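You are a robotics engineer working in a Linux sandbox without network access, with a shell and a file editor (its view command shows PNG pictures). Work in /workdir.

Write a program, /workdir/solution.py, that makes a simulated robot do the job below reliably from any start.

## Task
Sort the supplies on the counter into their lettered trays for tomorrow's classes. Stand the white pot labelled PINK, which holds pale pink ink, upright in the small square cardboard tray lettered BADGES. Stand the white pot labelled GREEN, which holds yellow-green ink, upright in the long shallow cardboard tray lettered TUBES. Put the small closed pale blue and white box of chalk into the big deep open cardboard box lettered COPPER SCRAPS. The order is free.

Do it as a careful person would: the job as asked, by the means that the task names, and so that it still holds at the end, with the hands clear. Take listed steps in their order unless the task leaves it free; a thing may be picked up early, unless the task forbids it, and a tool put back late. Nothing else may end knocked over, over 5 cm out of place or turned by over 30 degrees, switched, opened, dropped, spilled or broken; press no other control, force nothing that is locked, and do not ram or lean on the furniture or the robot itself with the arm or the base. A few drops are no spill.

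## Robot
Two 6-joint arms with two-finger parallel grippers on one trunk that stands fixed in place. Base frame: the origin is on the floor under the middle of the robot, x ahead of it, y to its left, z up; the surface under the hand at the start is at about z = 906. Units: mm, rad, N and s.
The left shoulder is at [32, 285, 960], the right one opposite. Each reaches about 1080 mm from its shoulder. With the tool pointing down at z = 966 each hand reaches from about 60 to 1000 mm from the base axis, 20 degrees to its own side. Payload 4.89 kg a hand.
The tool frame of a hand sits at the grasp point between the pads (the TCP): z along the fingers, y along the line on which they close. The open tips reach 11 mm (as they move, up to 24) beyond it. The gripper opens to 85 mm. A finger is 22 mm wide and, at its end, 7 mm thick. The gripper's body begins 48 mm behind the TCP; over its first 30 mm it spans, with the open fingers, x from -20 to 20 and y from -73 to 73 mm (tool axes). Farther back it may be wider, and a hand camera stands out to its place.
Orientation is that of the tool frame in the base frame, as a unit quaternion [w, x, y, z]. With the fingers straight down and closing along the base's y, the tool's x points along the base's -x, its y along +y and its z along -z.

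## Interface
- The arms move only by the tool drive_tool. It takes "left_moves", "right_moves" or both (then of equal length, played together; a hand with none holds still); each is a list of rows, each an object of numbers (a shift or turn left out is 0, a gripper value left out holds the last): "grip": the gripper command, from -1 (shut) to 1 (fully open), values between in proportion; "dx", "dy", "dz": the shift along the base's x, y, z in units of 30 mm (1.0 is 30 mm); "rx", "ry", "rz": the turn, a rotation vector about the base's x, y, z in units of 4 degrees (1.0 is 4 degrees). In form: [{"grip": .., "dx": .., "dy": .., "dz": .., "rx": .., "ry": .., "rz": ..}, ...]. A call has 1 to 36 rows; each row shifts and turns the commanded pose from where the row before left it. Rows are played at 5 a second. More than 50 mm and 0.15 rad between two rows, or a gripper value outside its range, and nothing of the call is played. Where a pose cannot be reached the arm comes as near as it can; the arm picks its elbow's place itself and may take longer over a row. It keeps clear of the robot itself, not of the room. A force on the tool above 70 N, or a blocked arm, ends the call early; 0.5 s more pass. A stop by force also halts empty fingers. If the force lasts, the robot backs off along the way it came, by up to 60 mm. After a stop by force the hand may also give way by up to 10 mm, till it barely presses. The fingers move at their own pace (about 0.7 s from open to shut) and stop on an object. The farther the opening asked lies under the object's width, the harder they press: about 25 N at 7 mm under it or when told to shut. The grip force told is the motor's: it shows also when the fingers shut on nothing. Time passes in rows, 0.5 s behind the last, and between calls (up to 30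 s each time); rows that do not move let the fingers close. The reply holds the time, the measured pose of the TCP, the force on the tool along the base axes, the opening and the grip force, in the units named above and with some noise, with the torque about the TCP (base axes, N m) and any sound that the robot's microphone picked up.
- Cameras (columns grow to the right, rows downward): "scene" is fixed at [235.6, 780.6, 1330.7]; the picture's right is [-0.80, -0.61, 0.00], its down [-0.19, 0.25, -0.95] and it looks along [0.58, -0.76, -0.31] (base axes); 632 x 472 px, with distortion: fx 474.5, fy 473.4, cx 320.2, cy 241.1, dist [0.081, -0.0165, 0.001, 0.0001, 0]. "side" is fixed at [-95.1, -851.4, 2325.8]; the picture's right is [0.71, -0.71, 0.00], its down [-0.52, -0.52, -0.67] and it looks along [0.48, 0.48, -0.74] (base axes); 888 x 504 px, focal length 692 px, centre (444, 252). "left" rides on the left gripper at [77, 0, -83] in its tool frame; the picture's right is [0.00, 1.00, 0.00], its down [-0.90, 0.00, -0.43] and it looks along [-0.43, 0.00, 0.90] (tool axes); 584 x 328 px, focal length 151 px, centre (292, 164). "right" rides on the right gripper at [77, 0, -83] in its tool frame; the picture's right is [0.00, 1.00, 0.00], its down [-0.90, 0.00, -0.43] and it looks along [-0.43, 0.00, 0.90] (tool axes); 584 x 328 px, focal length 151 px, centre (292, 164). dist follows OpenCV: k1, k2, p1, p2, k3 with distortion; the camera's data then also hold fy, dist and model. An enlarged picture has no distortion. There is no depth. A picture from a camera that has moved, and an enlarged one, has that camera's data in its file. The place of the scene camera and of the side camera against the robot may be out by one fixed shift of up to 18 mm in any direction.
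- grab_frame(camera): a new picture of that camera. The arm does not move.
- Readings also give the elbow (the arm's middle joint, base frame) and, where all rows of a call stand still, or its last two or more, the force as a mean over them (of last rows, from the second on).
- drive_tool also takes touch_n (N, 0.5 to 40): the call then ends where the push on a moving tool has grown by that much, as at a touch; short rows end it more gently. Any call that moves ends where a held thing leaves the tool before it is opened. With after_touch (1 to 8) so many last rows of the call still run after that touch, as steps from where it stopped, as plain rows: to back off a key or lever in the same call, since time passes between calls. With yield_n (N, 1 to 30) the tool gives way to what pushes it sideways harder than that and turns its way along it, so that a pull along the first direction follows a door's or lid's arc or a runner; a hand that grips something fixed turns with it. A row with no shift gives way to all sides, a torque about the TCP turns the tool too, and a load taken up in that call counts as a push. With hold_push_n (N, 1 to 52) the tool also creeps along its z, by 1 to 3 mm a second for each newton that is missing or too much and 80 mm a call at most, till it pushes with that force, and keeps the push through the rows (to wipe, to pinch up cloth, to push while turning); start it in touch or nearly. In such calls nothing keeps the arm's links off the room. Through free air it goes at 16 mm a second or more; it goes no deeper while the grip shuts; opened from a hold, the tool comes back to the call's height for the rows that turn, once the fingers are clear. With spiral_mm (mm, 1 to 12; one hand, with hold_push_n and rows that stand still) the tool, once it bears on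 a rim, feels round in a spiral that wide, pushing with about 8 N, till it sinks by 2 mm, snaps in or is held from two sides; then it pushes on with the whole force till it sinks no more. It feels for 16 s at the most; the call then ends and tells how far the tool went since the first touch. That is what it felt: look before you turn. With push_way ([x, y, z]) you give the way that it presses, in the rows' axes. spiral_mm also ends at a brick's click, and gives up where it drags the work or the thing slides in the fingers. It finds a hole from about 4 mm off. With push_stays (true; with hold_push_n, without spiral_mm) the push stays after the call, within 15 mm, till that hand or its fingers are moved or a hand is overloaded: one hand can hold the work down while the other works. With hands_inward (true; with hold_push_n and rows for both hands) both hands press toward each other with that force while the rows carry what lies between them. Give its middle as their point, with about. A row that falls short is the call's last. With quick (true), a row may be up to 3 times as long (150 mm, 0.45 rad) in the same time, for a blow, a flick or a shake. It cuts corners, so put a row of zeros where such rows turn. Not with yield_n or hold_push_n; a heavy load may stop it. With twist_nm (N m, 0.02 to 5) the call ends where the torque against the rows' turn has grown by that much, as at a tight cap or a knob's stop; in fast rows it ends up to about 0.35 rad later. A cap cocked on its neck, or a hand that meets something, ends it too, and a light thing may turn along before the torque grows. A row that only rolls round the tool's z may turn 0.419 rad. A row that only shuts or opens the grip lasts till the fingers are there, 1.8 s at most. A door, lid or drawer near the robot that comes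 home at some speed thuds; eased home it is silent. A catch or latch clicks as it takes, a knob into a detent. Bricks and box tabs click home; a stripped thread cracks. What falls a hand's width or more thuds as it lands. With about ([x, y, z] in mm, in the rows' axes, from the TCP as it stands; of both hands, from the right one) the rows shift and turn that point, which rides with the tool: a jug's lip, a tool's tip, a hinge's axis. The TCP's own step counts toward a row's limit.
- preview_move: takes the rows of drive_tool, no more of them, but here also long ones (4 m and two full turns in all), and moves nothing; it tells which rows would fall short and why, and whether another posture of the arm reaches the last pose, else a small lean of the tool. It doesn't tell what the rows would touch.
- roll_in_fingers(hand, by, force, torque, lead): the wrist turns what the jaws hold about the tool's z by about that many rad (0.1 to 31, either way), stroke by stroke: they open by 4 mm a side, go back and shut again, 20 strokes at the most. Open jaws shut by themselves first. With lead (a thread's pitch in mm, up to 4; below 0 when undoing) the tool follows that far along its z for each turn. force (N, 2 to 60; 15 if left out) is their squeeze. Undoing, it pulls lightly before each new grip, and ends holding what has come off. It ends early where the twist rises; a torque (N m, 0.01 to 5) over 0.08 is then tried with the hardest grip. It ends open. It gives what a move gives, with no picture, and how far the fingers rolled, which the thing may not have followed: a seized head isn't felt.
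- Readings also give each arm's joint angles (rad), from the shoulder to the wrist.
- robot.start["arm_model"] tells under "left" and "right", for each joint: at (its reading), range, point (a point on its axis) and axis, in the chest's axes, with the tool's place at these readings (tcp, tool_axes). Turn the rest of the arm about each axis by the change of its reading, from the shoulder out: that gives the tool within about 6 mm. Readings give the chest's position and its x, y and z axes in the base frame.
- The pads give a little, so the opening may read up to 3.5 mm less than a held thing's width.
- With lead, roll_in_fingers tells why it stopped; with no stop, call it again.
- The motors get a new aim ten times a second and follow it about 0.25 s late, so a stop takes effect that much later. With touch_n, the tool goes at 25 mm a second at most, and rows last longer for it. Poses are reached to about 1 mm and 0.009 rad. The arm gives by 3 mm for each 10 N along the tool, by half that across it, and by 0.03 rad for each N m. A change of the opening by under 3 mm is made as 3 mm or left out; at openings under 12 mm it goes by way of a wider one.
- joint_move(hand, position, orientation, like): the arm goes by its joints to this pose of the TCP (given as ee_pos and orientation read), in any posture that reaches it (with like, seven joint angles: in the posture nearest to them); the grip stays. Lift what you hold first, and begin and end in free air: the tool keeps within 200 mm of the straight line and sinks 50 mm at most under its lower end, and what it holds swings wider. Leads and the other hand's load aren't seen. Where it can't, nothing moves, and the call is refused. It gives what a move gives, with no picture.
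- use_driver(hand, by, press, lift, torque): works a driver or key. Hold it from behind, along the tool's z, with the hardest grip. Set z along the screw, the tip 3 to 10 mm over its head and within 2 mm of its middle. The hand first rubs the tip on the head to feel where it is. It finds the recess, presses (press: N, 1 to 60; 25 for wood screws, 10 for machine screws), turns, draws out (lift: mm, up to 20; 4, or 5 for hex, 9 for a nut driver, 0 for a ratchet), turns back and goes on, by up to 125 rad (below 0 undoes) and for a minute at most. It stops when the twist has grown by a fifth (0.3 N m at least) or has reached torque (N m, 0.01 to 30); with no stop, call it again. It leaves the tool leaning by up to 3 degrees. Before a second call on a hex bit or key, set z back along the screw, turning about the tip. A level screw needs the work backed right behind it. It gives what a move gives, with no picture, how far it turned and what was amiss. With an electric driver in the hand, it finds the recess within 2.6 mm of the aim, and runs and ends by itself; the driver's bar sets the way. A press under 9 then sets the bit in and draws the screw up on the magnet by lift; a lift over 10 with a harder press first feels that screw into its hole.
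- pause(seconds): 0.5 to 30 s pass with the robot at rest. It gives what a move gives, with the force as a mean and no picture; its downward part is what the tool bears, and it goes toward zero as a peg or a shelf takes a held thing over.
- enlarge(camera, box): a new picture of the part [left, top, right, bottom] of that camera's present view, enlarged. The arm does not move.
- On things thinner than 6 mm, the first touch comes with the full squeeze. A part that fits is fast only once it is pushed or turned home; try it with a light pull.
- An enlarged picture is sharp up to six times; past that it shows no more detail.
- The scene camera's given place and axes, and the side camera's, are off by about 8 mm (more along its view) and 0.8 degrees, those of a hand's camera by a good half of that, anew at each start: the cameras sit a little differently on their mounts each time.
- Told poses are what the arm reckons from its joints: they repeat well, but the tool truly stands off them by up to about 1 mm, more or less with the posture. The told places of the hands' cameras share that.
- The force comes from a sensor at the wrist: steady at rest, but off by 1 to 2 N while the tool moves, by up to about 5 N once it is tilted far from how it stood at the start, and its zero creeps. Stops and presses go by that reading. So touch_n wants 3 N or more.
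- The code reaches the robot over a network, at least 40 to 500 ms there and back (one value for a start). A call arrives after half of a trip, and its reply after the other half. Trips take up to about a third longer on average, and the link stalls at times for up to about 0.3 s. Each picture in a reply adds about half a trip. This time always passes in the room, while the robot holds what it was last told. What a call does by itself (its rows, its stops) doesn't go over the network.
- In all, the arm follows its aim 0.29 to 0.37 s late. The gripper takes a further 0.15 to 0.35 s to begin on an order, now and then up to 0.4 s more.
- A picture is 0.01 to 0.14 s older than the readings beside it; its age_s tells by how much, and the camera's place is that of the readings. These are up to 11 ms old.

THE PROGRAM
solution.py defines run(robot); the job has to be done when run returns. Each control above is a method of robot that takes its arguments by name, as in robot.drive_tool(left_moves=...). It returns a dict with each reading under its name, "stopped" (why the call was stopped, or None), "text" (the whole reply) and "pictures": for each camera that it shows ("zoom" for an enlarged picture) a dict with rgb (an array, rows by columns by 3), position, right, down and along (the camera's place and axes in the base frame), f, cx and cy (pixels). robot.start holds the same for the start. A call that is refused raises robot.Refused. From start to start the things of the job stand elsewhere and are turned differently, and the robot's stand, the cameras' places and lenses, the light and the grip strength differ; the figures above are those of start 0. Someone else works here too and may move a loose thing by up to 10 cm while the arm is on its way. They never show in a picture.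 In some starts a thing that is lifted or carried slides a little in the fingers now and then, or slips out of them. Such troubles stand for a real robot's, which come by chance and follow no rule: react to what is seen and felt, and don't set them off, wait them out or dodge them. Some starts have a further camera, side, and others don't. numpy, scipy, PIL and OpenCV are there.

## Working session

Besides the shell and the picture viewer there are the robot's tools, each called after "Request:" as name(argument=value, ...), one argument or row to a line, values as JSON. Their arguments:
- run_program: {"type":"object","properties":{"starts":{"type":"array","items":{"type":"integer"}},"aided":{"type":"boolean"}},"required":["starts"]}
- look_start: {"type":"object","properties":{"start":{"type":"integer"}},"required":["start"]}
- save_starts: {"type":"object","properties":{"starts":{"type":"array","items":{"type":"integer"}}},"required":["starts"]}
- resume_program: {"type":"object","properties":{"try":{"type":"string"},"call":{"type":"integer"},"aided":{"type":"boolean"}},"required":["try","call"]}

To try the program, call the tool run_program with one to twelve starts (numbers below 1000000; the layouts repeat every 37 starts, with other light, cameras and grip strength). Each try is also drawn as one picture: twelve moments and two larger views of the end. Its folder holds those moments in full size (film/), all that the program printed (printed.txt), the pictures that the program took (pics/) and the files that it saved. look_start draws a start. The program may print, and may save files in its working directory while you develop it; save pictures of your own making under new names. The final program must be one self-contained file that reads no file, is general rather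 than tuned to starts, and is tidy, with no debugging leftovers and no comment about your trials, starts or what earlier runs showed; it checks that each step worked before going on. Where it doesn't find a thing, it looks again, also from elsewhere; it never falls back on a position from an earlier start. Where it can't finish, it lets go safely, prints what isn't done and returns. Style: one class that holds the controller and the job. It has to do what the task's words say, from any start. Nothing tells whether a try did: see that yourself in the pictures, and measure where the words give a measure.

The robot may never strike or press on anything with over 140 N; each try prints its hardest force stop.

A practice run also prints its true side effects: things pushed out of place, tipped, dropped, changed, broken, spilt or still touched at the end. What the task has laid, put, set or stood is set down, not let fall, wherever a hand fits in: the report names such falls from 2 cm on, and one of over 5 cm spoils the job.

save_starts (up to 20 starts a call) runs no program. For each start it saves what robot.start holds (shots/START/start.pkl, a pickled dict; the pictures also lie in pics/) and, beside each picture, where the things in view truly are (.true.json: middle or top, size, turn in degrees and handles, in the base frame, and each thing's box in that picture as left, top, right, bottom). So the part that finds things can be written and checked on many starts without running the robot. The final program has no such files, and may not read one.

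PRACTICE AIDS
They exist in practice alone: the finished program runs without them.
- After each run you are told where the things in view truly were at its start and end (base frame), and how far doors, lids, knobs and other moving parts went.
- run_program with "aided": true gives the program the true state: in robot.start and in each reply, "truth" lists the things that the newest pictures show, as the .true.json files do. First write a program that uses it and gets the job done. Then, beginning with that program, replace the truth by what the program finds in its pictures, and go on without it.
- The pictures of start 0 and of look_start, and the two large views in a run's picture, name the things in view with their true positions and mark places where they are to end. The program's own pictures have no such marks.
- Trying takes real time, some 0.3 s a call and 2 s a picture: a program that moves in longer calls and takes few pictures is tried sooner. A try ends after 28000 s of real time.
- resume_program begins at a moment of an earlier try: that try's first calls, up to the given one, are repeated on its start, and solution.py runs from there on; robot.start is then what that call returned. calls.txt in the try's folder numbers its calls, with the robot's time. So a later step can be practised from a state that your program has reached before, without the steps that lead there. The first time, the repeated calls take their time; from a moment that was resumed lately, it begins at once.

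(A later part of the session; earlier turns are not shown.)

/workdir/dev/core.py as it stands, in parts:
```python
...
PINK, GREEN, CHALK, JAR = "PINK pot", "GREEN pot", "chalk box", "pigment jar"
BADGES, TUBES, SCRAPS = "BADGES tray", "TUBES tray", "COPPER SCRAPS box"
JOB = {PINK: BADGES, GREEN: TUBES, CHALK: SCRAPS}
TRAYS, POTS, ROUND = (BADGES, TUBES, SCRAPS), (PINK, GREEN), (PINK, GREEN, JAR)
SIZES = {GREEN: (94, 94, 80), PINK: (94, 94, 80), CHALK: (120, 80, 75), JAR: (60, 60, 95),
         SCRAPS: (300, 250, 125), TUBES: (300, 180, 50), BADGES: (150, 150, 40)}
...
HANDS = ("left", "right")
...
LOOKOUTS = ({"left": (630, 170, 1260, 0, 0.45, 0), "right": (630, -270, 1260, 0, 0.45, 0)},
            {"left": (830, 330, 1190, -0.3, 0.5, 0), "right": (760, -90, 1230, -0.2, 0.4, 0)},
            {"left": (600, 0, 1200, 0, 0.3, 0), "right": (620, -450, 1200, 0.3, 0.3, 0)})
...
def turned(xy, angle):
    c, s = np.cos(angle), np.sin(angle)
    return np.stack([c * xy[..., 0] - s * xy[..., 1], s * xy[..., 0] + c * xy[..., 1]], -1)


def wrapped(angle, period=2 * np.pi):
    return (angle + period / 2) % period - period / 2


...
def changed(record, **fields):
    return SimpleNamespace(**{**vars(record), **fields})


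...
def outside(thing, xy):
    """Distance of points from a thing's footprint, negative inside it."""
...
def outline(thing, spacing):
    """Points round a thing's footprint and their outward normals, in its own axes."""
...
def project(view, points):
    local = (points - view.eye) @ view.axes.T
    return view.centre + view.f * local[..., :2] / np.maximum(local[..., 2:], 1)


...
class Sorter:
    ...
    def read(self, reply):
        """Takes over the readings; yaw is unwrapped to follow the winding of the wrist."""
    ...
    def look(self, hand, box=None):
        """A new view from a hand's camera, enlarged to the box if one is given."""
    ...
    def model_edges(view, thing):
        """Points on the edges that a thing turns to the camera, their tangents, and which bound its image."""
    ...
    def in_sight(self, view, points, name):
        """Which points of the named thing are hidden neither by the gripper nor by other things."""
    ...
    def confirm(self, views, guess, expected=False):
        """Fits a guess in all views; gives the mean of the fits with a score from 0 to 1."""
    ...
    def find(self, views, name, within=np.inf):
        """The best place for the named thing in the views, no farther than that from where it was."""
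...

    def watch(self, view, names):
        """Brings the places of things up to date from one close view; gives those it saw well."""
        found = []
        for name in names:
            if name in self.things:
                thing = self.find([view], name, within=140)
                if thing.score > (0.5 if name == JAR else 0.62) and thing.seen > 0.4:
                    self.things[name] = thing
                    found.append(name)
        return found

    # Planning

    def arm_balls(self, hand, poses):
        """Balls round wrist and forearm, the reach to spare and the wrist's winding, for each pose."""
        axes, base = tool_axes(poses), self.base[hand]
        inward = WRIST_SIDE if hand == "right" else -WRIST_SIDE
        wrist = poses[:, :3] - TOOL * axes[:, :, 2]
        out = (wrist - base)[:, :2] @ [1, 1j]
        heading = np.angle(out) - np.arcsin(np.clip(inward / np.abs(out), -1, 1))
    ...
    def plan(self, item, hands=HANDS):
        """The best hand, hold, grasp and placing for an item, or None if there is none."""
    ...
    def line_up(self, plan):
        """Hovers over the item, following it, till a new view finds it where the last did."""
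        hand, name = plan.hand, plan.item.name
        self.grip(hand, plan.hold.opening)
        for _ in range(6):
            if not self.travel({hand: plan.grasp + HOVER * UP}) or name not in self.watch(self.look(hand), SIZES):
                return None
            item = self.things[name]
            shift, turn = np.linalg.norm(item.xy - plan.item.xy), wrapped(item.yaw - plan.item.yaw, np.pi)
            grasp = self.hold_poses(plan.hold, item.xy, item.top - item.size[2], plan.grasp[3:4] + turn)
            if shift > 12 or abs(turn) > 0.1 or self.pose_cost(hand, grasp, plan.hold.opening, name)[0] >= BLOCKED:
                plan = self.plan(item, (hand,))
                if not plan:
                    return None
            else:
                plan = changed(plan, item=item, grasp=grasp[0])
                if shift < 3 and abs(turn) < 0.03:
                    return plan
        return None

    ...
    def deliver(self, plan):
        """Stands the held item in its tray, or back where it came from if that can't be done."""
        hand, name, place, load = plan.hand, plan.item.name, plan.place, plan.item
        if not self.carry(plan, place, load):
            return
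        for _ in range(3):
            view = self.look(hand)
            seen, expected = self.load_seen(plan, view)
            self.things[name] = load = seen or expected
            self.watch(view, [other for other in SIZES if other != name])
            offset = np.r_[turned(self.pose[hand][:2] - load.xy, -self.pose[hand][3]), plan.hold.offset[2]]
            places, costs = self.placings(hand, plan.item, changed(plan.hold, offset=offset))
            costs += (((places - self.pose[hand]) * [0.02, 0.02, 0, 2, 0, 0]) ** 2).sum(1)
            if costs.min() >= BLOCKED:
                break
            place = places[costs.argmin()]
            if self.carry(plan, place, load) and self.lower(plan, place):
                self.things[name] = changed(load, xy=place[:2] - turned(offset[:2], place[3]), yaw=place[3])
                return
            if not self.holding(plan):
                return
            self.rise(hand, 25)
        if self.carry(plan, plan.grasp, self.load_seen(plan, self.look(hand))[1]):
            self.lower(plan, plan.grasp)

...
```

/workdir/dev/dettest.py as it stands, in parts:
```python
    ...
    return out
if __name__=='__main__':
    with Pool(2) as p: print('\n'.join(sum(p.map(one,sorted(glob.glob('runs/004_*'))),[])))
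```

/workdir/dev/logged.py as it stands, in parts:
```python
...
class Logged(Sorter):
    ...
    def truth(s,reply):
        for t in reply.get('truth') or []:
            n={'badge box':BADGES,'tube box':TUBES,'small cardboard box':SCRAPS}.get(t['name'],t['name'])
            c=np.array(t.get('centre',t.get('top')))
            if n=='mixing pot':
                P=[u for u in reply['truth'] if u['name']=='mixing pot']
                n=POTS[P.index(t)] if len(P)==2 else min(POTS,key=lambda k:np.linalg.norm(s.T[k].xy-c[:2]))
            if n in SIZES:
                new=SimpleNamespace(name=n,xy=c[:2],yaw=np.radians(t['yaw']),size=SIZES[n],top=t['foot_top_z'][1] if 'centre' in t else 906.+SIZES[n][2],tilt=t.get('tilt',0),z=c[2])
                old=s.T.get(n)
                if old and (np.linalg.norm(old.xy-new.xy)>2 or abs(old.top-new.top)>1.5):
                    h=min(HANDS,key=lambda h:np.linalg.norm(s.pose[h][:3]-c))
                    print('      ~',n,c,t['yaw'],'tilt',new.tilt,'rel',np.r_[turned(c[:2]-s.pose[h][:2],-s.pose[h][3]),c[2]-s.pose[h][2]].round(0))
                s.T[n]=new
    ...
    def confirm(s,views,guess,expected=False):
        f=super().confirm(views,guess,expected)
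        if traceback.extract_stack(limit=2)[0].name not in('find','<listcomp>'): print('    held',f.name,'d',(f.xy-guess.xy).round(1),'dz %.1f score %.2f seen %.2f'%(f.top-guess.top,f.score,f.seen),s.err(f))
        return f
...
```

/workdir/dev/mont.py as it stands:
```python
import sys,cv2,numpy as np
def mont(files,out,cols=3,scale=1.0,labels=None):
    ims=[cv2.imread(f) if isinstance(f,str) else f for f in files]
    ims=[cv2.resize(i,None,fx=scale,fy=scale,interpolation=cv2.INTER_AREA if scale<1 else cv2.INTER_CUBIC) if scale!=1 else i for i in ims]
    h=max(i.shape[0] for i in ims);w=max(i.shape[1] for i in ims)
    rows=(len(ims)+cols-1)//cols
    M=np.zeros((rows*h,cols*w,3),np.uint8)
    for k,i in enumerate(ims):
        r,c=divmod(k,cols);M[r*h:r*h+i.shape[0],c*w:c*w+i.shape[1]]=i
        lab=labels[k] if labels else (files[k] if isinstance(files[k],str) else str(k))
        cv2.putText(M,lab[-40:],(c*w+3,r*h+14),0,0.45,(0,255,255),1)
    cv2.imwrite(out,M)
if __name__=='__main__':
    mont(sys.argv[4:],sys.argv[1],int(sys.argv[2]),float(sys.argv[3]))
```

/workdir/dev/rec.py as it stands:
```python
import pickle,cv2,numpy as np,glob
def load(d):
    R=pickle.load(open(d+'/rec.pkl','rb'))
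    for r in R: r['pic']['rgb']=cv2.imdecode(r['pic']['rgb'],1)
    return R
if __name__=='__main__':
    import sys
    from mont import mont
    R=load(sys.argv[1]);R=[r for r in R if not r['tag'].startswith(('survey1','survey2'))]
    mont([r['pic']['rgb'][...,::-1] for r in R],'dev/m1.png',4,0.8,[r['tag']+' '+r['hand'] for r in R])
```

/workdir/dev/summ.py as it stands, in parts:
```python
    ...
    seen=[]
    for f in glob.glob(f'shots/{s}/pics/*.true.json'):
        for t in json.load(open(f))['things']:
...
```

View /workdir/runs/005_start7/film.png

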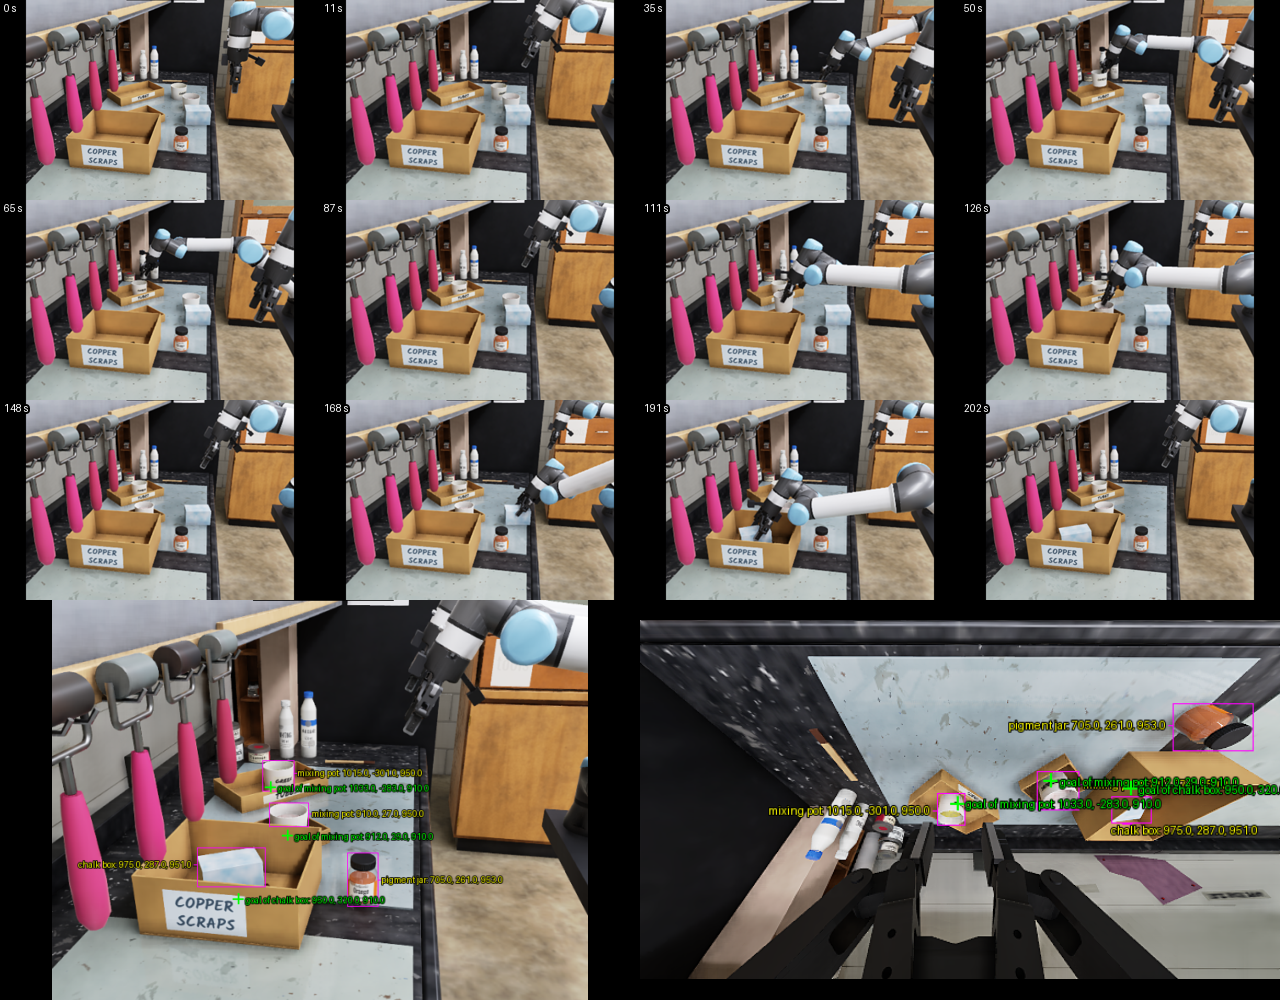

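```bash
cd /workdir && cat > dev/show.py <<'EOF'
import sys,cv2,numpy as np
from rec import load
from mont import mont
ims=[];labs=[]
for a in sys.argv[3:]:
    d,ks=a.split(':');R=load('runs/'+d)
    for k in ks.split(','):
        r=R[int(k)];ims.append(r['pic']['rgb'][...,::-1].copy());labs.append(d+' '+k+' '+r['tag'])
mont(ims,'dev/m1.png',int(sys.argv[1]),float(sys.argv[2]),labs)
EOF
python3 dev/show.py 2 1 005_start7:26,27,28,19; grep -h -E "find 1" runs/005_*/log.txt | awk '{print}' | cut -c1-110 | sort -k3,3 | grep -E "tray|SCRAPS"
```

```text
    find 1 BADGES tray [885. 101.] 88 h40 score 0.95 seen 0.42 err [-0.7  1.6] -0.4
    find 1 BADGES tray [888.  96.] 88 h40 score 0.83 seen 0.52 err [ 1.8 -2.8] 0.2
    find 1 BADGES tray [888. 100.] 88 h40 score 0.60 seen 0.57 err [1.6 1. ] 0.3
    find 1 BADGES tray [889.  99.] 88 h40 score 0.72 seen 0.76 err [2.8 0.3] -0.1
    find 1 BADGES tray [889.  99.] 88 h40 score 0.72 seen 0.78 err [2.9 0.3] -0.2
    find 1 BADGES tray [889. 100.] 89 h40 score 0.56 seen 0.57 err [2.9 1.3] 1.2
    find 1 BADGES tray [910.  28.] 49 h40 score 0.74 seen 0.50 err [-2.  -0.5] 0.8
    find 1 BADGES tray [910.  29.] 48 h40 score 0.99 seen 0.36 err [-1.6 -0.2] 0.5
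    find 1 BADGES tray [913.  29.] 48 h40 score 0.89 seen 0.66 err [1.1 0.4] 0.3
    find 1 BADGES tray [915.  30.] 49 h40 score 0.66 seen 0.74 err [2.7 0.8] 0.7
    find 1 BADGES tray [971.  10.] 30 h40 score 0.84 seen 0.99 err [-0.9 -0.4] -0.9
    find 1 BADGES tray [971.  13.] 30 h40 score 0.77 seen 0.33 err [-1.   2.6] -0.6
    find 1 BADGES tray [972.   9.] 30 h40 score 0.81 seen 1.00 err [-0.3 -0.9] -1.2
    find 1 BADGES tray [972.   9.] 30 h40 score 0.82 seen 0.69 err [-0.5 -0.7] -0.8
    find 1 COPPER SCRAPS box [846. 237.] 90 h125 score 0.10 seen 0.27 err [-104.1  -83.3] 89.6
    find 1 COPPER SCRAPS box [949. 318.] 180 h125 score 0.66 seen 0.55 err [-0.9 -1.7] -0.3
    find 1 COPPER SCRAPS box [949. 320.] -1 h125 score 0.80 seen 0.44 err [-1.2  0.3] -1.2
    find 1 COPPER SCRAPS box [950. 317.] 0 h125 score 0.69 seen 0.52 err [ 0.  -2.6] 0.1
    find 1 COPPER SCRAPS box [950. 321.] -1 h125 score 0.87 seen 0.46 err [0.1 1. ] -0.9
    find 1 COPPER SCRAPS box [951. 320.] 0 h125 score 0.84 seen 0.27 err [ 1.2 -0.1] 0.3
    find 1 COPPER SCRAPS box [952. 324.] -2 h125 score 0.93 seen 0.28 err [2.5 4.2] -2.1
    find 1 COPPER SCRAPS box [955. 319.] -1 h125 score 0.65 seen 0.35 err [ 5.  -0.8] -1.0
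    find 1 COPPER SCRAPS box [955. 321.] 180 h125 score 0.92 seen 0.43 err [5.  0.6] -0.1
    find 1 COPPER SCRAPS box [973. 289.] 90 h125 score 0.64 seen 0.53 err [ 23.3 -31.2] -89.8
    find 1 TUBES tray [ 983. -350.] 107 h50 score 0.86 seen 0.66 err [-0.6 -4.1] -0.4
    find 1 TUBES tray [ 984. -346.] 106 h50 score 0.68 seen 0.79 err [-0.2 -0.4] -0.5
    find 1 TUBES tray [ 984. -347.] 106 h50 score 0.62 seen 1.00 err [-0.2 -0.7] -0.9
    find 1 TUBES tray [ 984. -347.] 106 h50 score 0.66 seen 1.00 err [ 0.4 -0.8] -1.0
    find 1 TUBES tray [ 986. -349.] 107 h50 score 0.59 seen 0.64 err [ 1.9 -3.5] -0.3
    find 1 TUBES tray [ 986. -349.] 107 h50 score 0.60 seen 0.64 err [ 1.9 -3.5] -0.4
    find 1 TUBES tray [1034. -282.] 46 h50 score 0.92 seen 0.29 err [1.1 1.2] 0.5
    find 1 TUBES tray [1035. -281.] 44 h50 score 0.86 seen 0.66 err [1.8 1.7] -0.6
    find 1 TUBES tray [1036. -280.] 45 h50 score 0.87 seen 0.44 err [3.2 3.3] 0.5
    find 1 TUBES tray [1036. -286.] 45 h50 score 0.77 seen 0.79 err [ 2.6 -2.7] 0.1
    find 1 TUBES tray [1036. -286.] 45 h50 score 0.85 seen 0.65 err [ 2.5 -2.8] -0.3
    find 1 TUBES tray [1054. -320.] 93 h50 score 0.82 seen 0.27 err [-8.9  2.4] -1.9
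    find 1 TUBES tray [1055. -319.] 93 h50 score 0.79 seen 0.27 err [-8.3  3. ] -1.7
    find 1 TUBES tray [1059. -313.] 93 h50 score 0.66 seen 0.45 err [-3.8  8.9] -1.8
    find 1 TUBES tray [1060. -322.] 94 h50 score 0.90 seen 0.40 err [-2.6  0.2] -1.1
    find 1 TUBES tray [1061. -322.] 94 h50 score 0.93 seen 0.40 err [-2.2  0.2] -1.0
    find 1 TUBES tray [1065. -326.] 95 h50 score 0.94 seen 0.52 err [ 2.  -4.1] 0.0
    find 1 TUBES tray [1070. -324.] 95 h50 score 0.85 seen 0.39 err [ 7.  -2.1] 0.5
    find 1 TUBES tray [1070. -324.] 96 h50 score 0.87 seen 0.38 err [ 6.9 -1.6] 0.7
```

View /workdir/dev/m1.png

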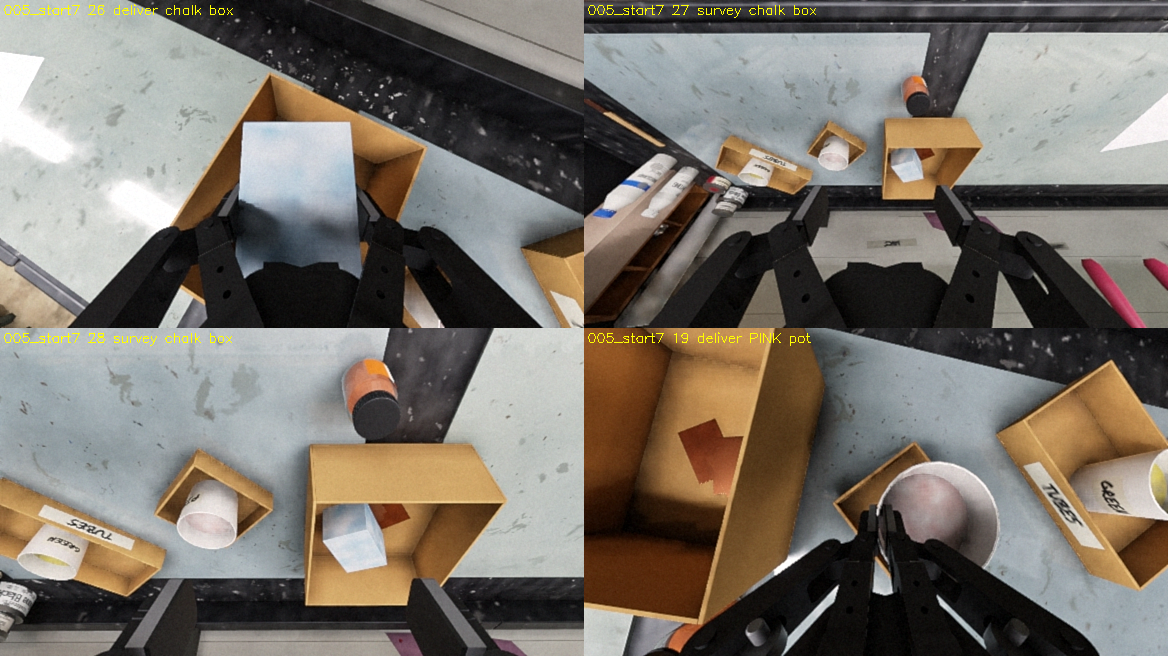

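```bash
cd /workdir && cat > dev/util.py <<'EOF'
from core import *
from rec import load
import glob,pickle,time,sys
from multiprocessing import Pool
cv2.setNumThreads(1)
np.set_printoptions(suppress=True,linewidth=200,precision=2)
def mk(s=0):
    st=pickle.load(open('shots/%d/start.pkl'%s,'rb'));return Sorter(SimpleNamespace(start=st))
def view(e,r):
    h=r['hand'];e.pose[h]=r['pose'];e.state[h+'_opening']=r['opening'];e.mount[h]=r['mount'];e.glass_tone[h]=r['tone'];e.things=dict(r['things'])
    e.robot.grab_frame=lambda camera:{'pictures':{h:r['pic']}}
    return e.look(h)
def draw(e,v,rgb,things,k=2):
    im=cv2.resize(rgb[...,::-1],None,fx=k,fy=k,interpolation=cv2.INTER_CUBIC)
    for t in things:
        p=e.model_edges(v,t)[0];P=np.c_[turned(p[:,:2],t.yaw),p[:,2]]+np.r_[t.xy,t.top];s=e.in_sight(v,P,t.name)
        for q,ok in zip(project(v,P),s): cv2.circle(im,tuple(int(x) for x in np.clip((q+.5)*k,-999,9999)),2,(0,255,0) if ok else (0,0,255),-1)
    return im
EOF
cat > dev/t1.py <<'EOF'
from util import *
R=load('runs/005_start7');e=mk();r=R[26];v=view(e,r)
e.things[CHALK]=r['truth'][CHALK]
print(e.things[SCRAPS]);f=e.confirm([v],e.things[SCRAPS],True);print(f)
g=e.find([v],SCRAPS,140);print(g)
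cv2.imwrite('dev/m1.png',draw(e,v,r['pic']['rgb'],[f,g]))
EOF
python3 dev/t1.py
```

```text
namespace(name='COPPER SCRAPS box', size=(300, 250, 125), xy=array([951.88, 320.89]), yaw=np.float64(0.008751126700219975), top=1031.0, seen=np.float64(3.0222222222222226), score=np.float64(0.7543346244264396))
namespace(name='COPPER SCRAPS box', size=(300, 250, 125), xy=array([955.86, 314.22]), yaw=np.float64(0.006678886195444089), top=np.float64(1030.5794771832145), seen=np.float64(0.5161290322580645), score=np.float64(0.6097601599942171))
namespace(name='COPPER SCRAPS box', size=(300, 250, 125), xy=array([973.28, 288.77]), yaw=np.float64(1.5746035341557112), top=1031.0, seen=np.float64(0.532258064516129), score=np.float64(0.6411256317157535))
```

View /workdir/dev/m1.png

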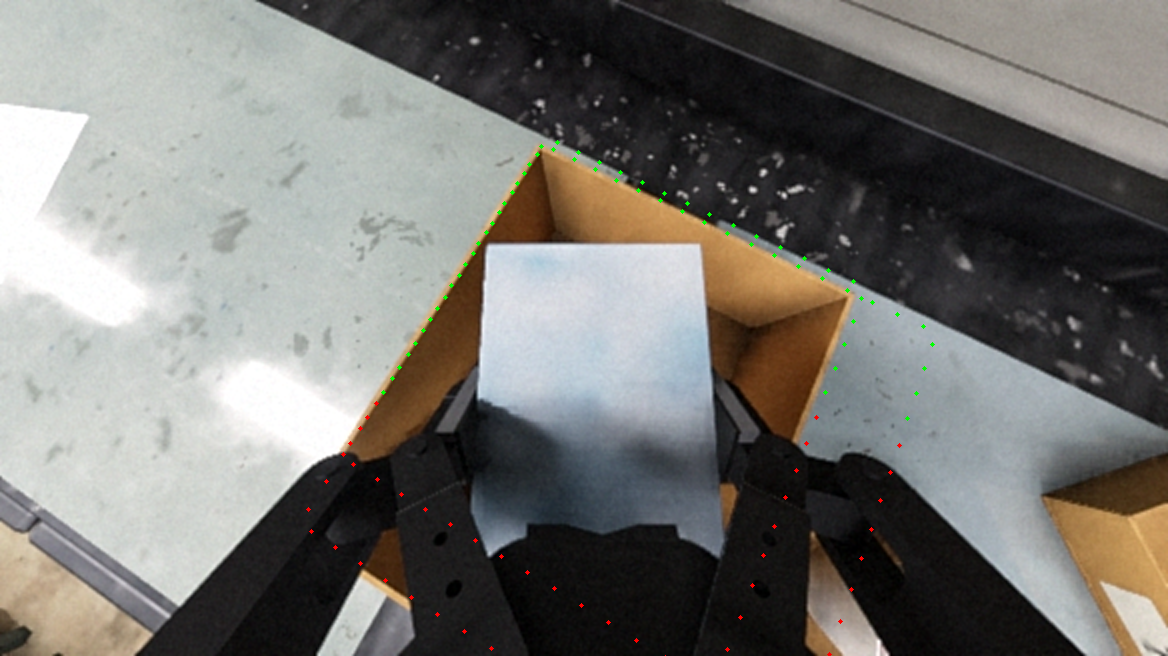

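```bash
cd /workdir && python3 - <<'EOF'
import re
s=open('dev/core.py').read()
a=s.index('    def watch(self, view, names):');b=s.index('    # Planning')
s=s[:a]+'''    def watch(self, view, target=None):
        """Seeks the target, and all that a close view shows to be gone; gives what it didn't find."""
        lost = []
        for name, known in list(self.things.items()):
            still = self.confirm([view], known, expected=True)
            if name == target or (still.seen and still.score < 0.4):
                thing = self.find([view], name, within=140)
                if thing.score > (0.5 if name == JAR else 0.62) and thing.seen > 0.4:
                    self.things[name] = thing
                else:
                    lost.append(name)
        return lost

'''+s[b:]
s=s.replace("or name not in self.watch(self.look(hand), SIZES):","or name in self.watch(self.look(hand), name):")
s=s.replace("""            self.watch(view, [other for other in SIZES if other != name])
""","""            if JOB[name] in self.watch(view) and self.tries[name] < 2:
                break
""")
open('dev/core.py','w').write(s)
l=open('dev/logged.py').read()
l=l.replace("""not in('find','<listcomp>'): print('    held',f.name""","""not in('find','<listcomp>') and f.seen: print('   ',traceback.extract_stack(limit=2)[0].name,f.name""")
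open('dev/logged.py','w').write(l)
EOF
cat dev/core.py dev/logged.py > solution.py
cat > dev/plantest.py <<'EOF'
from util import *
import json
def layout(s):
    T={};pots=[]
    for f in sorted(glob.glob(f'shots/{s}/pics/*.true.json'),key=lambda f:-len(json.load(open(f))['things'])):
        L=json.load(open(f))['things']
        P=[t for t in L if t['name']=='mixing pot']
        for t in L:
            n={'badge box':BADGES,'tube box':TUBES,'small cardboard box':SCRAPS}.get(t['name'],t['name'])
            if n=='mixing pot':
                if len(P)<2: continue
                n=POTS[P.index(t)]
            if n in SIZES: T[n]=SimpleNamespace(name=n,xy=np.array(t.get('centre',t.get('top'))[:2],float),yaw=np.radians(t['yaw']),size=SIZES[n],top=906.+SIZES[n][2])
    if SCRAPS not in T: T[SCRAPS]=SimpleNamespace(name=SCRAPS,xy=T[JAR].xy+[245,59],yaw=0.,size=SIZES[SCRAPS],top=1031.)
    return T
def gap(T,n):
    t=T[n];P=t.xy+turned(outline(t,5)[0],t.yaw)
    return min((outside(o,P).min(),o.name) for o in T.values() if o.name!=n)
def fmt(p): return 'NONE' if p is None else '%s %3.0f yaw %5.2f>%5.2f c%5.1f'%(p.hand[0],np.degrees(p.hold.lean[0]),p.grasp[3],p.place[3],p.cost)
def one(s):
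    e=mk(s);T=layout(s);e.things=dict(T);rng=np.random.default_rng(s)
    for h in HANDS: e.pose[h]=np.array(LOOKOUTS[0][h],float)
    out=['%d '%s+' | '.join(fmt(e.plan(T[n]))+' g%.0f'%gap(T,n)[0] for n in JOB)]
    for n,N in((CHALK,int(sys.argv[1])),(PINK,int(sys.argv[2])),(GREEN,int(sys.argv[2]))):
        k=0
        while k<N:
            e.things=dict(T);t=e.things[n]=changed(T[n],xy=T[n].xy+turned(np.array([rng.uniform(40,100),0]),rng.uniform(0,7)),yaw=T[n].yaw+rng.uniform(-.5,.5))
            g=gap(e.things,n)
            if g[0]<8 or t.xy[0]<610: continue
            k+=1;p=e.plan(t)
            if p is None or p.cost>45: out.append('    %s %s yaw %.0f gap %.0f %s: %s'%(n,t.xy.round(0),np.degrees(wrapped(t.yaw,np.pi)),*g,fmt(p)))
    print('\n'.join(out),flush=True)
if __name__=='__main__':
    with Pool(2) as p: p.map(one,range(20),1)
EOF
nohup python3 dev/plantest.py 15 5 > dev/plantest.out 2>&1 &
```

```text
(no output)
```

Request:
run_program(
  starts=[11,12,15,16,17,19,37,38,39,40],
  aided=true,
)

```text
start 11: the program ran to its end; ended at 191 s after 76 calls; force stops 0; side effects: none; picture: runs/006_start11/film.png
truly, at the start (base frame, mm): mixing pot middle [642.0, -188.0, 946.0], turned 87.0 degrees; badge box top [867.0, 9.0, 910.0], turned -12.0 degrees; mixing pot middle [804.0, -371.0, 946.0], turned -155.0 degrees; tube box top [1039.0, -269.0, 910.0], turned 119.0 degrees; chalk box middle [655.0, 164.0, 943.0], turned -172.0 degrees; pigment jar middle [705.0, 261.0, 953.0], turned -180.0 degrees
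truly, at the end (base frame, mm): mixing pot middle [873.0, 9.0, 950.0], turned 96.0 degrees; badge box top [867.0, 9.0, 910.0], turned -12.0 degrees; mixing pot middle [1011.0, -221.0, 950.0], turned -147.0 degrees; tube box top [1039.0, -269.0, 910.0], turned 119.0 degrees; chalk box middle [958.0, 319.0, 952.0], turned -152.0 degrees; pigment jar middle [705.0, 261.0, 953.0], turned -180.0 degrees; badge box middle [867.0, 9.0, 926.0], turned -12.0 degrees
truly, parts that move: eleventh small brayer roller turns from 0 (shut) to 360 (open) degrees: -0 at the start, -0 to -0 on the way, -0 at the end
{'PINK pot': 1, 'GREEN pot': 1, 'chalk box': 1} Done: both pots and the chalk box are in their trays.

start 12: the program ran to its end; ended at 214 s after 73 calls; force stops 0; side effects: none; picture: runs/006_start12/film.png
truly, at the start (base frame, mm): mixing pot middle [655.0, -137.0, 946.0], turned 122.0 degrees; badge box top [946.0, 84.0, 910.0], turned 84.0 degrees; mixing pot middle [699.0, -414.0, 946.0], turned -139.0 degrees; tube box top [1001.0, -249.0, 910.0], turned 54.0 degrees; chalk box middle [739.0, 65.0, 943.0], turned 31.0 degrees; small cardboard box top [950.0, 320.0, 910.0], turned 180.0 degrees; pigment jar middle [705.0, 261.0, 953.0], turned 180.0 degrees
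truly, at the end (base frame, mm): mixing pot middle [949.0, 86.0, 950.0], turned 139.0 degrees; badge box top [946.0, 84.0, 910.0], turned 84.0 degrees; mixing pot middle [987.0, -270.0, 950.0], turned -134.0 degrees; tube box top [1001.0, -249.0, 910.0], turned 54.0 degrees; chalk box middle [954.0, 321.0, 952.0], turned 28.0 degrees; small cardboard box top [950.0, 320.0, 910.0], turned 180.0 degrees; pigment jar middle [705.0, 261.0, 953.0], turned 180.0 degrees
{'PINK pot': 1, 'GREEN pot': 1, 'chalk box': 1} Done: both pots and the chalk box are in their trays.

start 15: the program ran to its end; ended at 183 s after 76 calls; force stops 0; side effects: none; picture: runs/006_start15/film.png
truly, at the start (base frame, mm): mixing pot middle [849.0, -153.0, 946.0], turned 10.0 degrees; badge box top [922.0, 54.0, 910.0], turned -25.0 degrees; mixing pot middle [789.0, -297.0, 946.0], turned 131.0 degrees; tube box top [1018.0, -415.0, 910.0], turned 179.0 degrees; chalk box middle [722.0, 72.0, 943.0], turned -27.0 degrees; small cardboard box top [950.0, 320.0, 910.0], turned 180.0 degrees; pigment jar middle [705.0, 261.0, 953.0], turned 180.0 degrees; copper plate middle [926.0, 296.0, 914.0], turned 128.0 degrees; small cardboard box middle [950.0, 320.0, 968.0], turned 180.0 degrees; copper plate middle [935.0, 305.0, 912.0], turned 106.0 degrees; copper plate middle [947.0, 349.0, 911.0], turned 125.0 degrees; badge box middle [922.0, 54.0, 926.0], turned -25.0 degrees
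truly, at the end (base frame, mm): mixing pot middle [921.0, 49.0, 950.0], turned 30.0 degrees; badge box top [922.0, 54.0, 910.0], turned -25.0 degrees; mixing pot middle [984.0, -414.0, 950.0], turned 145.0 degrees; tube box top [1018.0, -415.0, 910.0], turned 179.0 degrees; chalk box middle [987.0, 316.0, 951.0], turned 12.0 degrees; small cardboard box top [950.0, 320.0, 910.0], turned 180.0 degrees; pigment jar middle [705.0, 261.0, 953.0], turned 180.0 degrees
{'PINK pot': 1, 'GREEN pot': 1, 'chalk box': 1} Done: both pots and the chalk box are in their trays.

start 16: the program ran to its end; ended at 223 s after 76 calls; force stops 0; side effects: none; picture: runs/006_start16/film.png
truly, at the start (base frame, mm): mixing pot middle [748.0, -50.0, 946.0], turned 98.0 degrees; badge box top [989.0, -17.0, 910.0], turned -90.0 degrees; mixing pot middle [732.0, -325.0, 946.0], turned 24.0 degrees; tube box top [989.0, -324.0, 910.0], turned 0.0 degrees; chalk box middle [818.0, 126.0, 943.0], turned 15.0 degrees; pigment jar middle [755.0, 261.0, 953.0], turned 180.0 degrees
truly, at the end (base frame, mm): mixing pot middle [986.0, -18.0, 950.0], turned 97.0 degrees; badge box top [989.0, -17.0, 910.0], turned -90.0 degrees; mixing pot middle [986.0, -324.0, 950.0], turned 37.0 degrees; tube box top [989.0, -324.0, 910.0], turned 0.0 degrees; chalk box middle [970.0, 318.0, 952.0], turned 28.0 degrees; pigment jar middle [755.0, 261.0, 953.0], turned 180.0 degrees
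truly, parts that move: eleventh small brayer roller turns from 0 (shut) to 360 (open) degrees: -0 at the start, -0 to -0 on the way, -0 at the end
{'PINK pot': 1, 'GREEN pot': 1, 'chalk box': 1} Done: both pots and the chalk box are in their trays.

start 17: the program ran to its end; ended at 244 s after 89 calls; force stops 0; side effects: none; picture: runs/006_start17/film.png
truly, at the start (base frame, mm): mixing pot middle [698.0, -40.0, 946.0], turned 101.0 degrees; badge box top [906.0, 69.0, 910.0], turned 96.0 degrees; mixing pot middle [682.0, -395.0, 946.0], turned 109.0 degrees; tube box top [912.0, -292.0, 910.0], turned -81.0 degrees; chalk box middle [655.0, 116.0, 943.0], turned 22.0 degrees; pigment jar middle [705.0, 261.0, 953.0], turned 180.0 degrees; tube box middle [912.0, -292.0, 931.0], turned -81.0 degrees
truly, at the end (base frame, mm): mixing pot middle [905.0, 68.0, 950.0], turned 123.0 degrees; badge box top [906.0, 69.0, 910.0], turned 96.0 degrees; mixing pot middle [911.0, -293.0, 950.0], turned 112.0 degrees; tube box top [912.0, -292.0, 910.0], turned -81.0 degrees; chalk box middle [952.0, 322.0, 952.0], turned 28.0 degrees; pigment jar middle [705.0, 261.0, 953.0], turned 180.0 degrees; tube box middle [912.0, -292.0, 931.0], turned -81.0 degrees
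{'PINK pot': 1, 'GREEN pot': 1, 'chalk box': 2} Done: both pots and the chalk box are in their trays.

start 19: the program ran to its end; ended at 232 s after 90 calls; force stops 0; side effects: none; picture: runs/006_start19/film.png
truly, at the start (base frame, mm): mixing pot middle [680.0, -81.0, 946.0], turned 31.0 degrees; badge box top [993.0, 66.0, 910.0], turned 163.0 degrees; mixing pot middle [774.0, -312.0, 946.0], turned 95.0 degrees; tube box top [958.0, -233.0, 910.0], turned -97.0 degrees; chalk box middle [793.0, 85.0, 943.0], turned 0.0 degrees; pigment jar middle [705.0, 261.0, 953.0], turned 180.0 degrees
truly, at the end (base frame, mm): mixing pot middle [996.0, 61.0, 950.0], turned 24.0 degrees; badge box top [993.0, 66.0, 910.0], turned 163.0 degrees; mixing pot middle [955.0, -237.0, 950.0], turned 95.0 degrees; tube box top [958.0, -233.0, 910.0], turned -97.0 degrees; chalk box middle [954.0, 317.0, 952.0], turned 29.0 degrees; pigment jar middle [705.0, 261.0, 953.0], turned 180.0 degrees
{'PINK pot': 1, 'GREEN pot': 1, 'chalk box': 2} Done: both pots and the chalk box are in their trays.

start 37: the program ran to its end; ended at 176 s after 73 calls; force stops 0; side effects: none; picture: runs/006_start37/film.png
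truly, at the start (base frame, mm): mixing pot middle [662.0, -60.0, 946.0], turned 168.0 degrees; badge box top [934.0, 80.0, 910.0], turned 1.0 degrees; mixing pot middle [678.0, -402.0, 946.0], turned 158.0 degrees; tube box top [972.0, -199.0, 910.0], turned -13.0 degrees; chalk box middle [714.0, 131.0, 943.0], turned 65.0 degrees; small cardboard box top [950.0, 320.0, 910.0], turned 180.0 degrees; pigment jar middle [705.0, 261.0, 953.0], turned 180.0 degrees; badge box middle [934.0, 80.0, 926.0], turned 1.0 degrees; copper plate middle [926.0, 296.0, 914.0], turned 128.0 degrees; copper plate middle [935.0, 305.0, 912.0], turned 106.0 degrees; tube box middle [972.0, -199.0, 931.0], turned -13.0 degrees; small cardboard box middle [950.0, 320.0, 968.0], turned 180.0 degrees; copper plate middle [947.0, 349.0, 911.0], turned 125.0 degrees; newsprint pad middle [763.0, 321.0, 731.0], turned -82.0 degrees
truly, at the end (base frame, mm): mixing pot middle [935.0, 80.0, 950.0], turned 180.0 degrees; badge box top [934.0, 80.0, 910.0], turned 1.0 degrees; mixing pot middle [944.0, -191.0, 950.0], turned 178.0 degrees; tube box top [972.0, -199.0, 910.0], turned -13.0 degrees; chalk box middle [957.0, 324.0, 952.0], turned 28.0 degrees; small cardboard box top [950.0, 320.0, 910.0], turned 180.0 degrees; pigment jar middle [705.0, 261.0, 953.0], turned 180.0 degrees
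{'PINK pot': 1, 'GREEN pot': 1, 'chalk box': 1} Done: both pots and the chalk box are in their trays.

start 38: the program ran to its end; ended at 187 s after 73 calls; force stops 0; side effects: none; picture: runs/006_start38/film.png
truly, at the start (base frame, mm): mixing pot middle [697.0, -182.0, 946.0], turned 131.0 degrees; badge box top [914.0, 32.0, 910.0], turned 6.0 degrees; mixing pot middle [671.0, -378.0, 946.0], turned 3.0 degrees; tube box top [948.0, -333.0, 910.0], turned -132.0 degrees; chalk box middle [743.0, 46.0, 943.0], turned 30.0 degrees; pigment jar middle [705.0, 211.0, 953.0], turned -180.0 degrees; badge box middle [914.0, 32.0, 926.0], turned 6.0 degrees
truly, at the end (base frame, mm): mixing pot middle [914.0, 30.0, 950.0], turned 140.0 degrees; badge box top [914.0, 32.0, 910.0], turned 6.0 degrees; mixing pot middle [945.0, -337.0, 950.0], turned 0.0 degrees; tube box top [948.0, -333.0, 910.0], turned -132.0 degrees; chalk box middle [954.0, 269.0, 952.0], turned 20.0 degrees; pigment jar middle [705.0, 211.0, 953.0], turned -180.0 degrees; small brayer middle [865.0, 519.0, 1357.0], turned 90.0 degrees
{'PINK pot': 1, 'GREEN pot': 1, 'chalk box': 1} Done: both pots and the chalk box are in their trays.

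start 39: the program ran to its end; ended at 203 s after 84 calls; force stops 0; side effects: shelf jar11 tipped; plate box was pushed out of place; shelf jar11 was pushed out of place; picture: runs/006_start39/film.png
truly, at the start (base frame, mm): mixing pot middle [724.0, -202.0, 946.0], turned -101.0 degrees; badge box top [924.0, 33.0, 910.0], turned 85.0 degrees; mixing pot middle [729.0, -432.0, 946.0], turned -60.0 degrees; tube box top [1029.0, -313.0, 910.0], turned 161.0 degrees; chalk box middle [753.0, -65.0, 943.0], turned 151.0 degrees; small cardboard box top [1000.0, 320.0, 910.0], turned 180.0 degrees; pigment jar middle [755.0, 261.0, 953.0], turned 180.0 degrees
truly, at the end (base frame, mm): mixing pot middle [923.0, 33.0, 950.0], turned -91.0 degrees; badge box top [924.0, 33.0, 910.0], turned 85.0 degrees; mixing pot middle [976.0, -294.0, 950.0], turned -48.0 degrees; tube box top [1029.0, -313.0, 910.0], turned 161.0 degrees; chalk box middle [759.0, -67.0, 943.0], turned 152.0 degrees; small cardboard box top [1178.0, 385.0, 910.0], turned -168.0 degrees; pigment jar middle [754.0, 231.0, 936.0], turned 171.0 degrees; badge box middle [924.0, 33.0, 926.0], turned 85.0 degrees; stirring stick middle [880.0, -630.0, 902.0], turned -175.0 degrees
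{'PINK pot': 1, 'GREEN pot': 1, 'chalk box': 1} Not done: the chalk box was not seen standing in the COPPER SCRAPS box.

start 40: the program ran to its end; ended at 192 s after 75 calls; force stops 0; side effects: none; picture: runs/006_start40/film.png
truly, at the start (base frame, mm): mixing pot middle [687.0, 11.0, 946.0], turned -112.0 degrees; badge box top [885.0, 37.0, 910.0], turned 93.0 degrees; mixing pot middle [716.0, -371.0, 946.0], turned 41.0 degrees; tube box top [988.0, -316.0, 910.0], turned -172.0 degrees; chalk box middle [647.0, 156.0, 943.0], turned 9.0 degrees; small cardboard box top [950.0, 370.0, 910.0], turned 180.0 degrees; pigment jar middle [705.0, 311.0, 953.0], turned 180.0 degrees; badge box middle [885.0, 37.0, 926.0], turned 93.0 degrees
truly, at the end (base frame, mm): mixing pot middle [884.0, 39.0, 950.0], turned -90.0 degrees; badge box top [885.0, 37.0, 910.0], turned 93.0 degrees; mixing pot middle [992.0, -318.0, 950.0], turned 45.0 degrees; tube box top [988.0, -316.0, 910.0], turned -172.0 degrees; chalk box middle [950.0, 372.0, 952.0], turned 28.0 degrees; small cardboard box top [950.0, 370.0, 910.0], turned 180.0 degrees; pigment jar middle [705.0, 311.0, 953.0], turned 180.0 degrees; badge box middle [885.0, 37.0, 926.0], turned 93.0 degrees
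truly, parts that move: eleventh small brayer roller turns from 0 (shut) to 360 (open) degrees: -0 at the start, -0 to -0 on the way, -0 at the end
{'PINK pot': 1, 'GREEN pot': 1, 'chalk box': 1} Done: both pots and the chalk box are in their trays.
```

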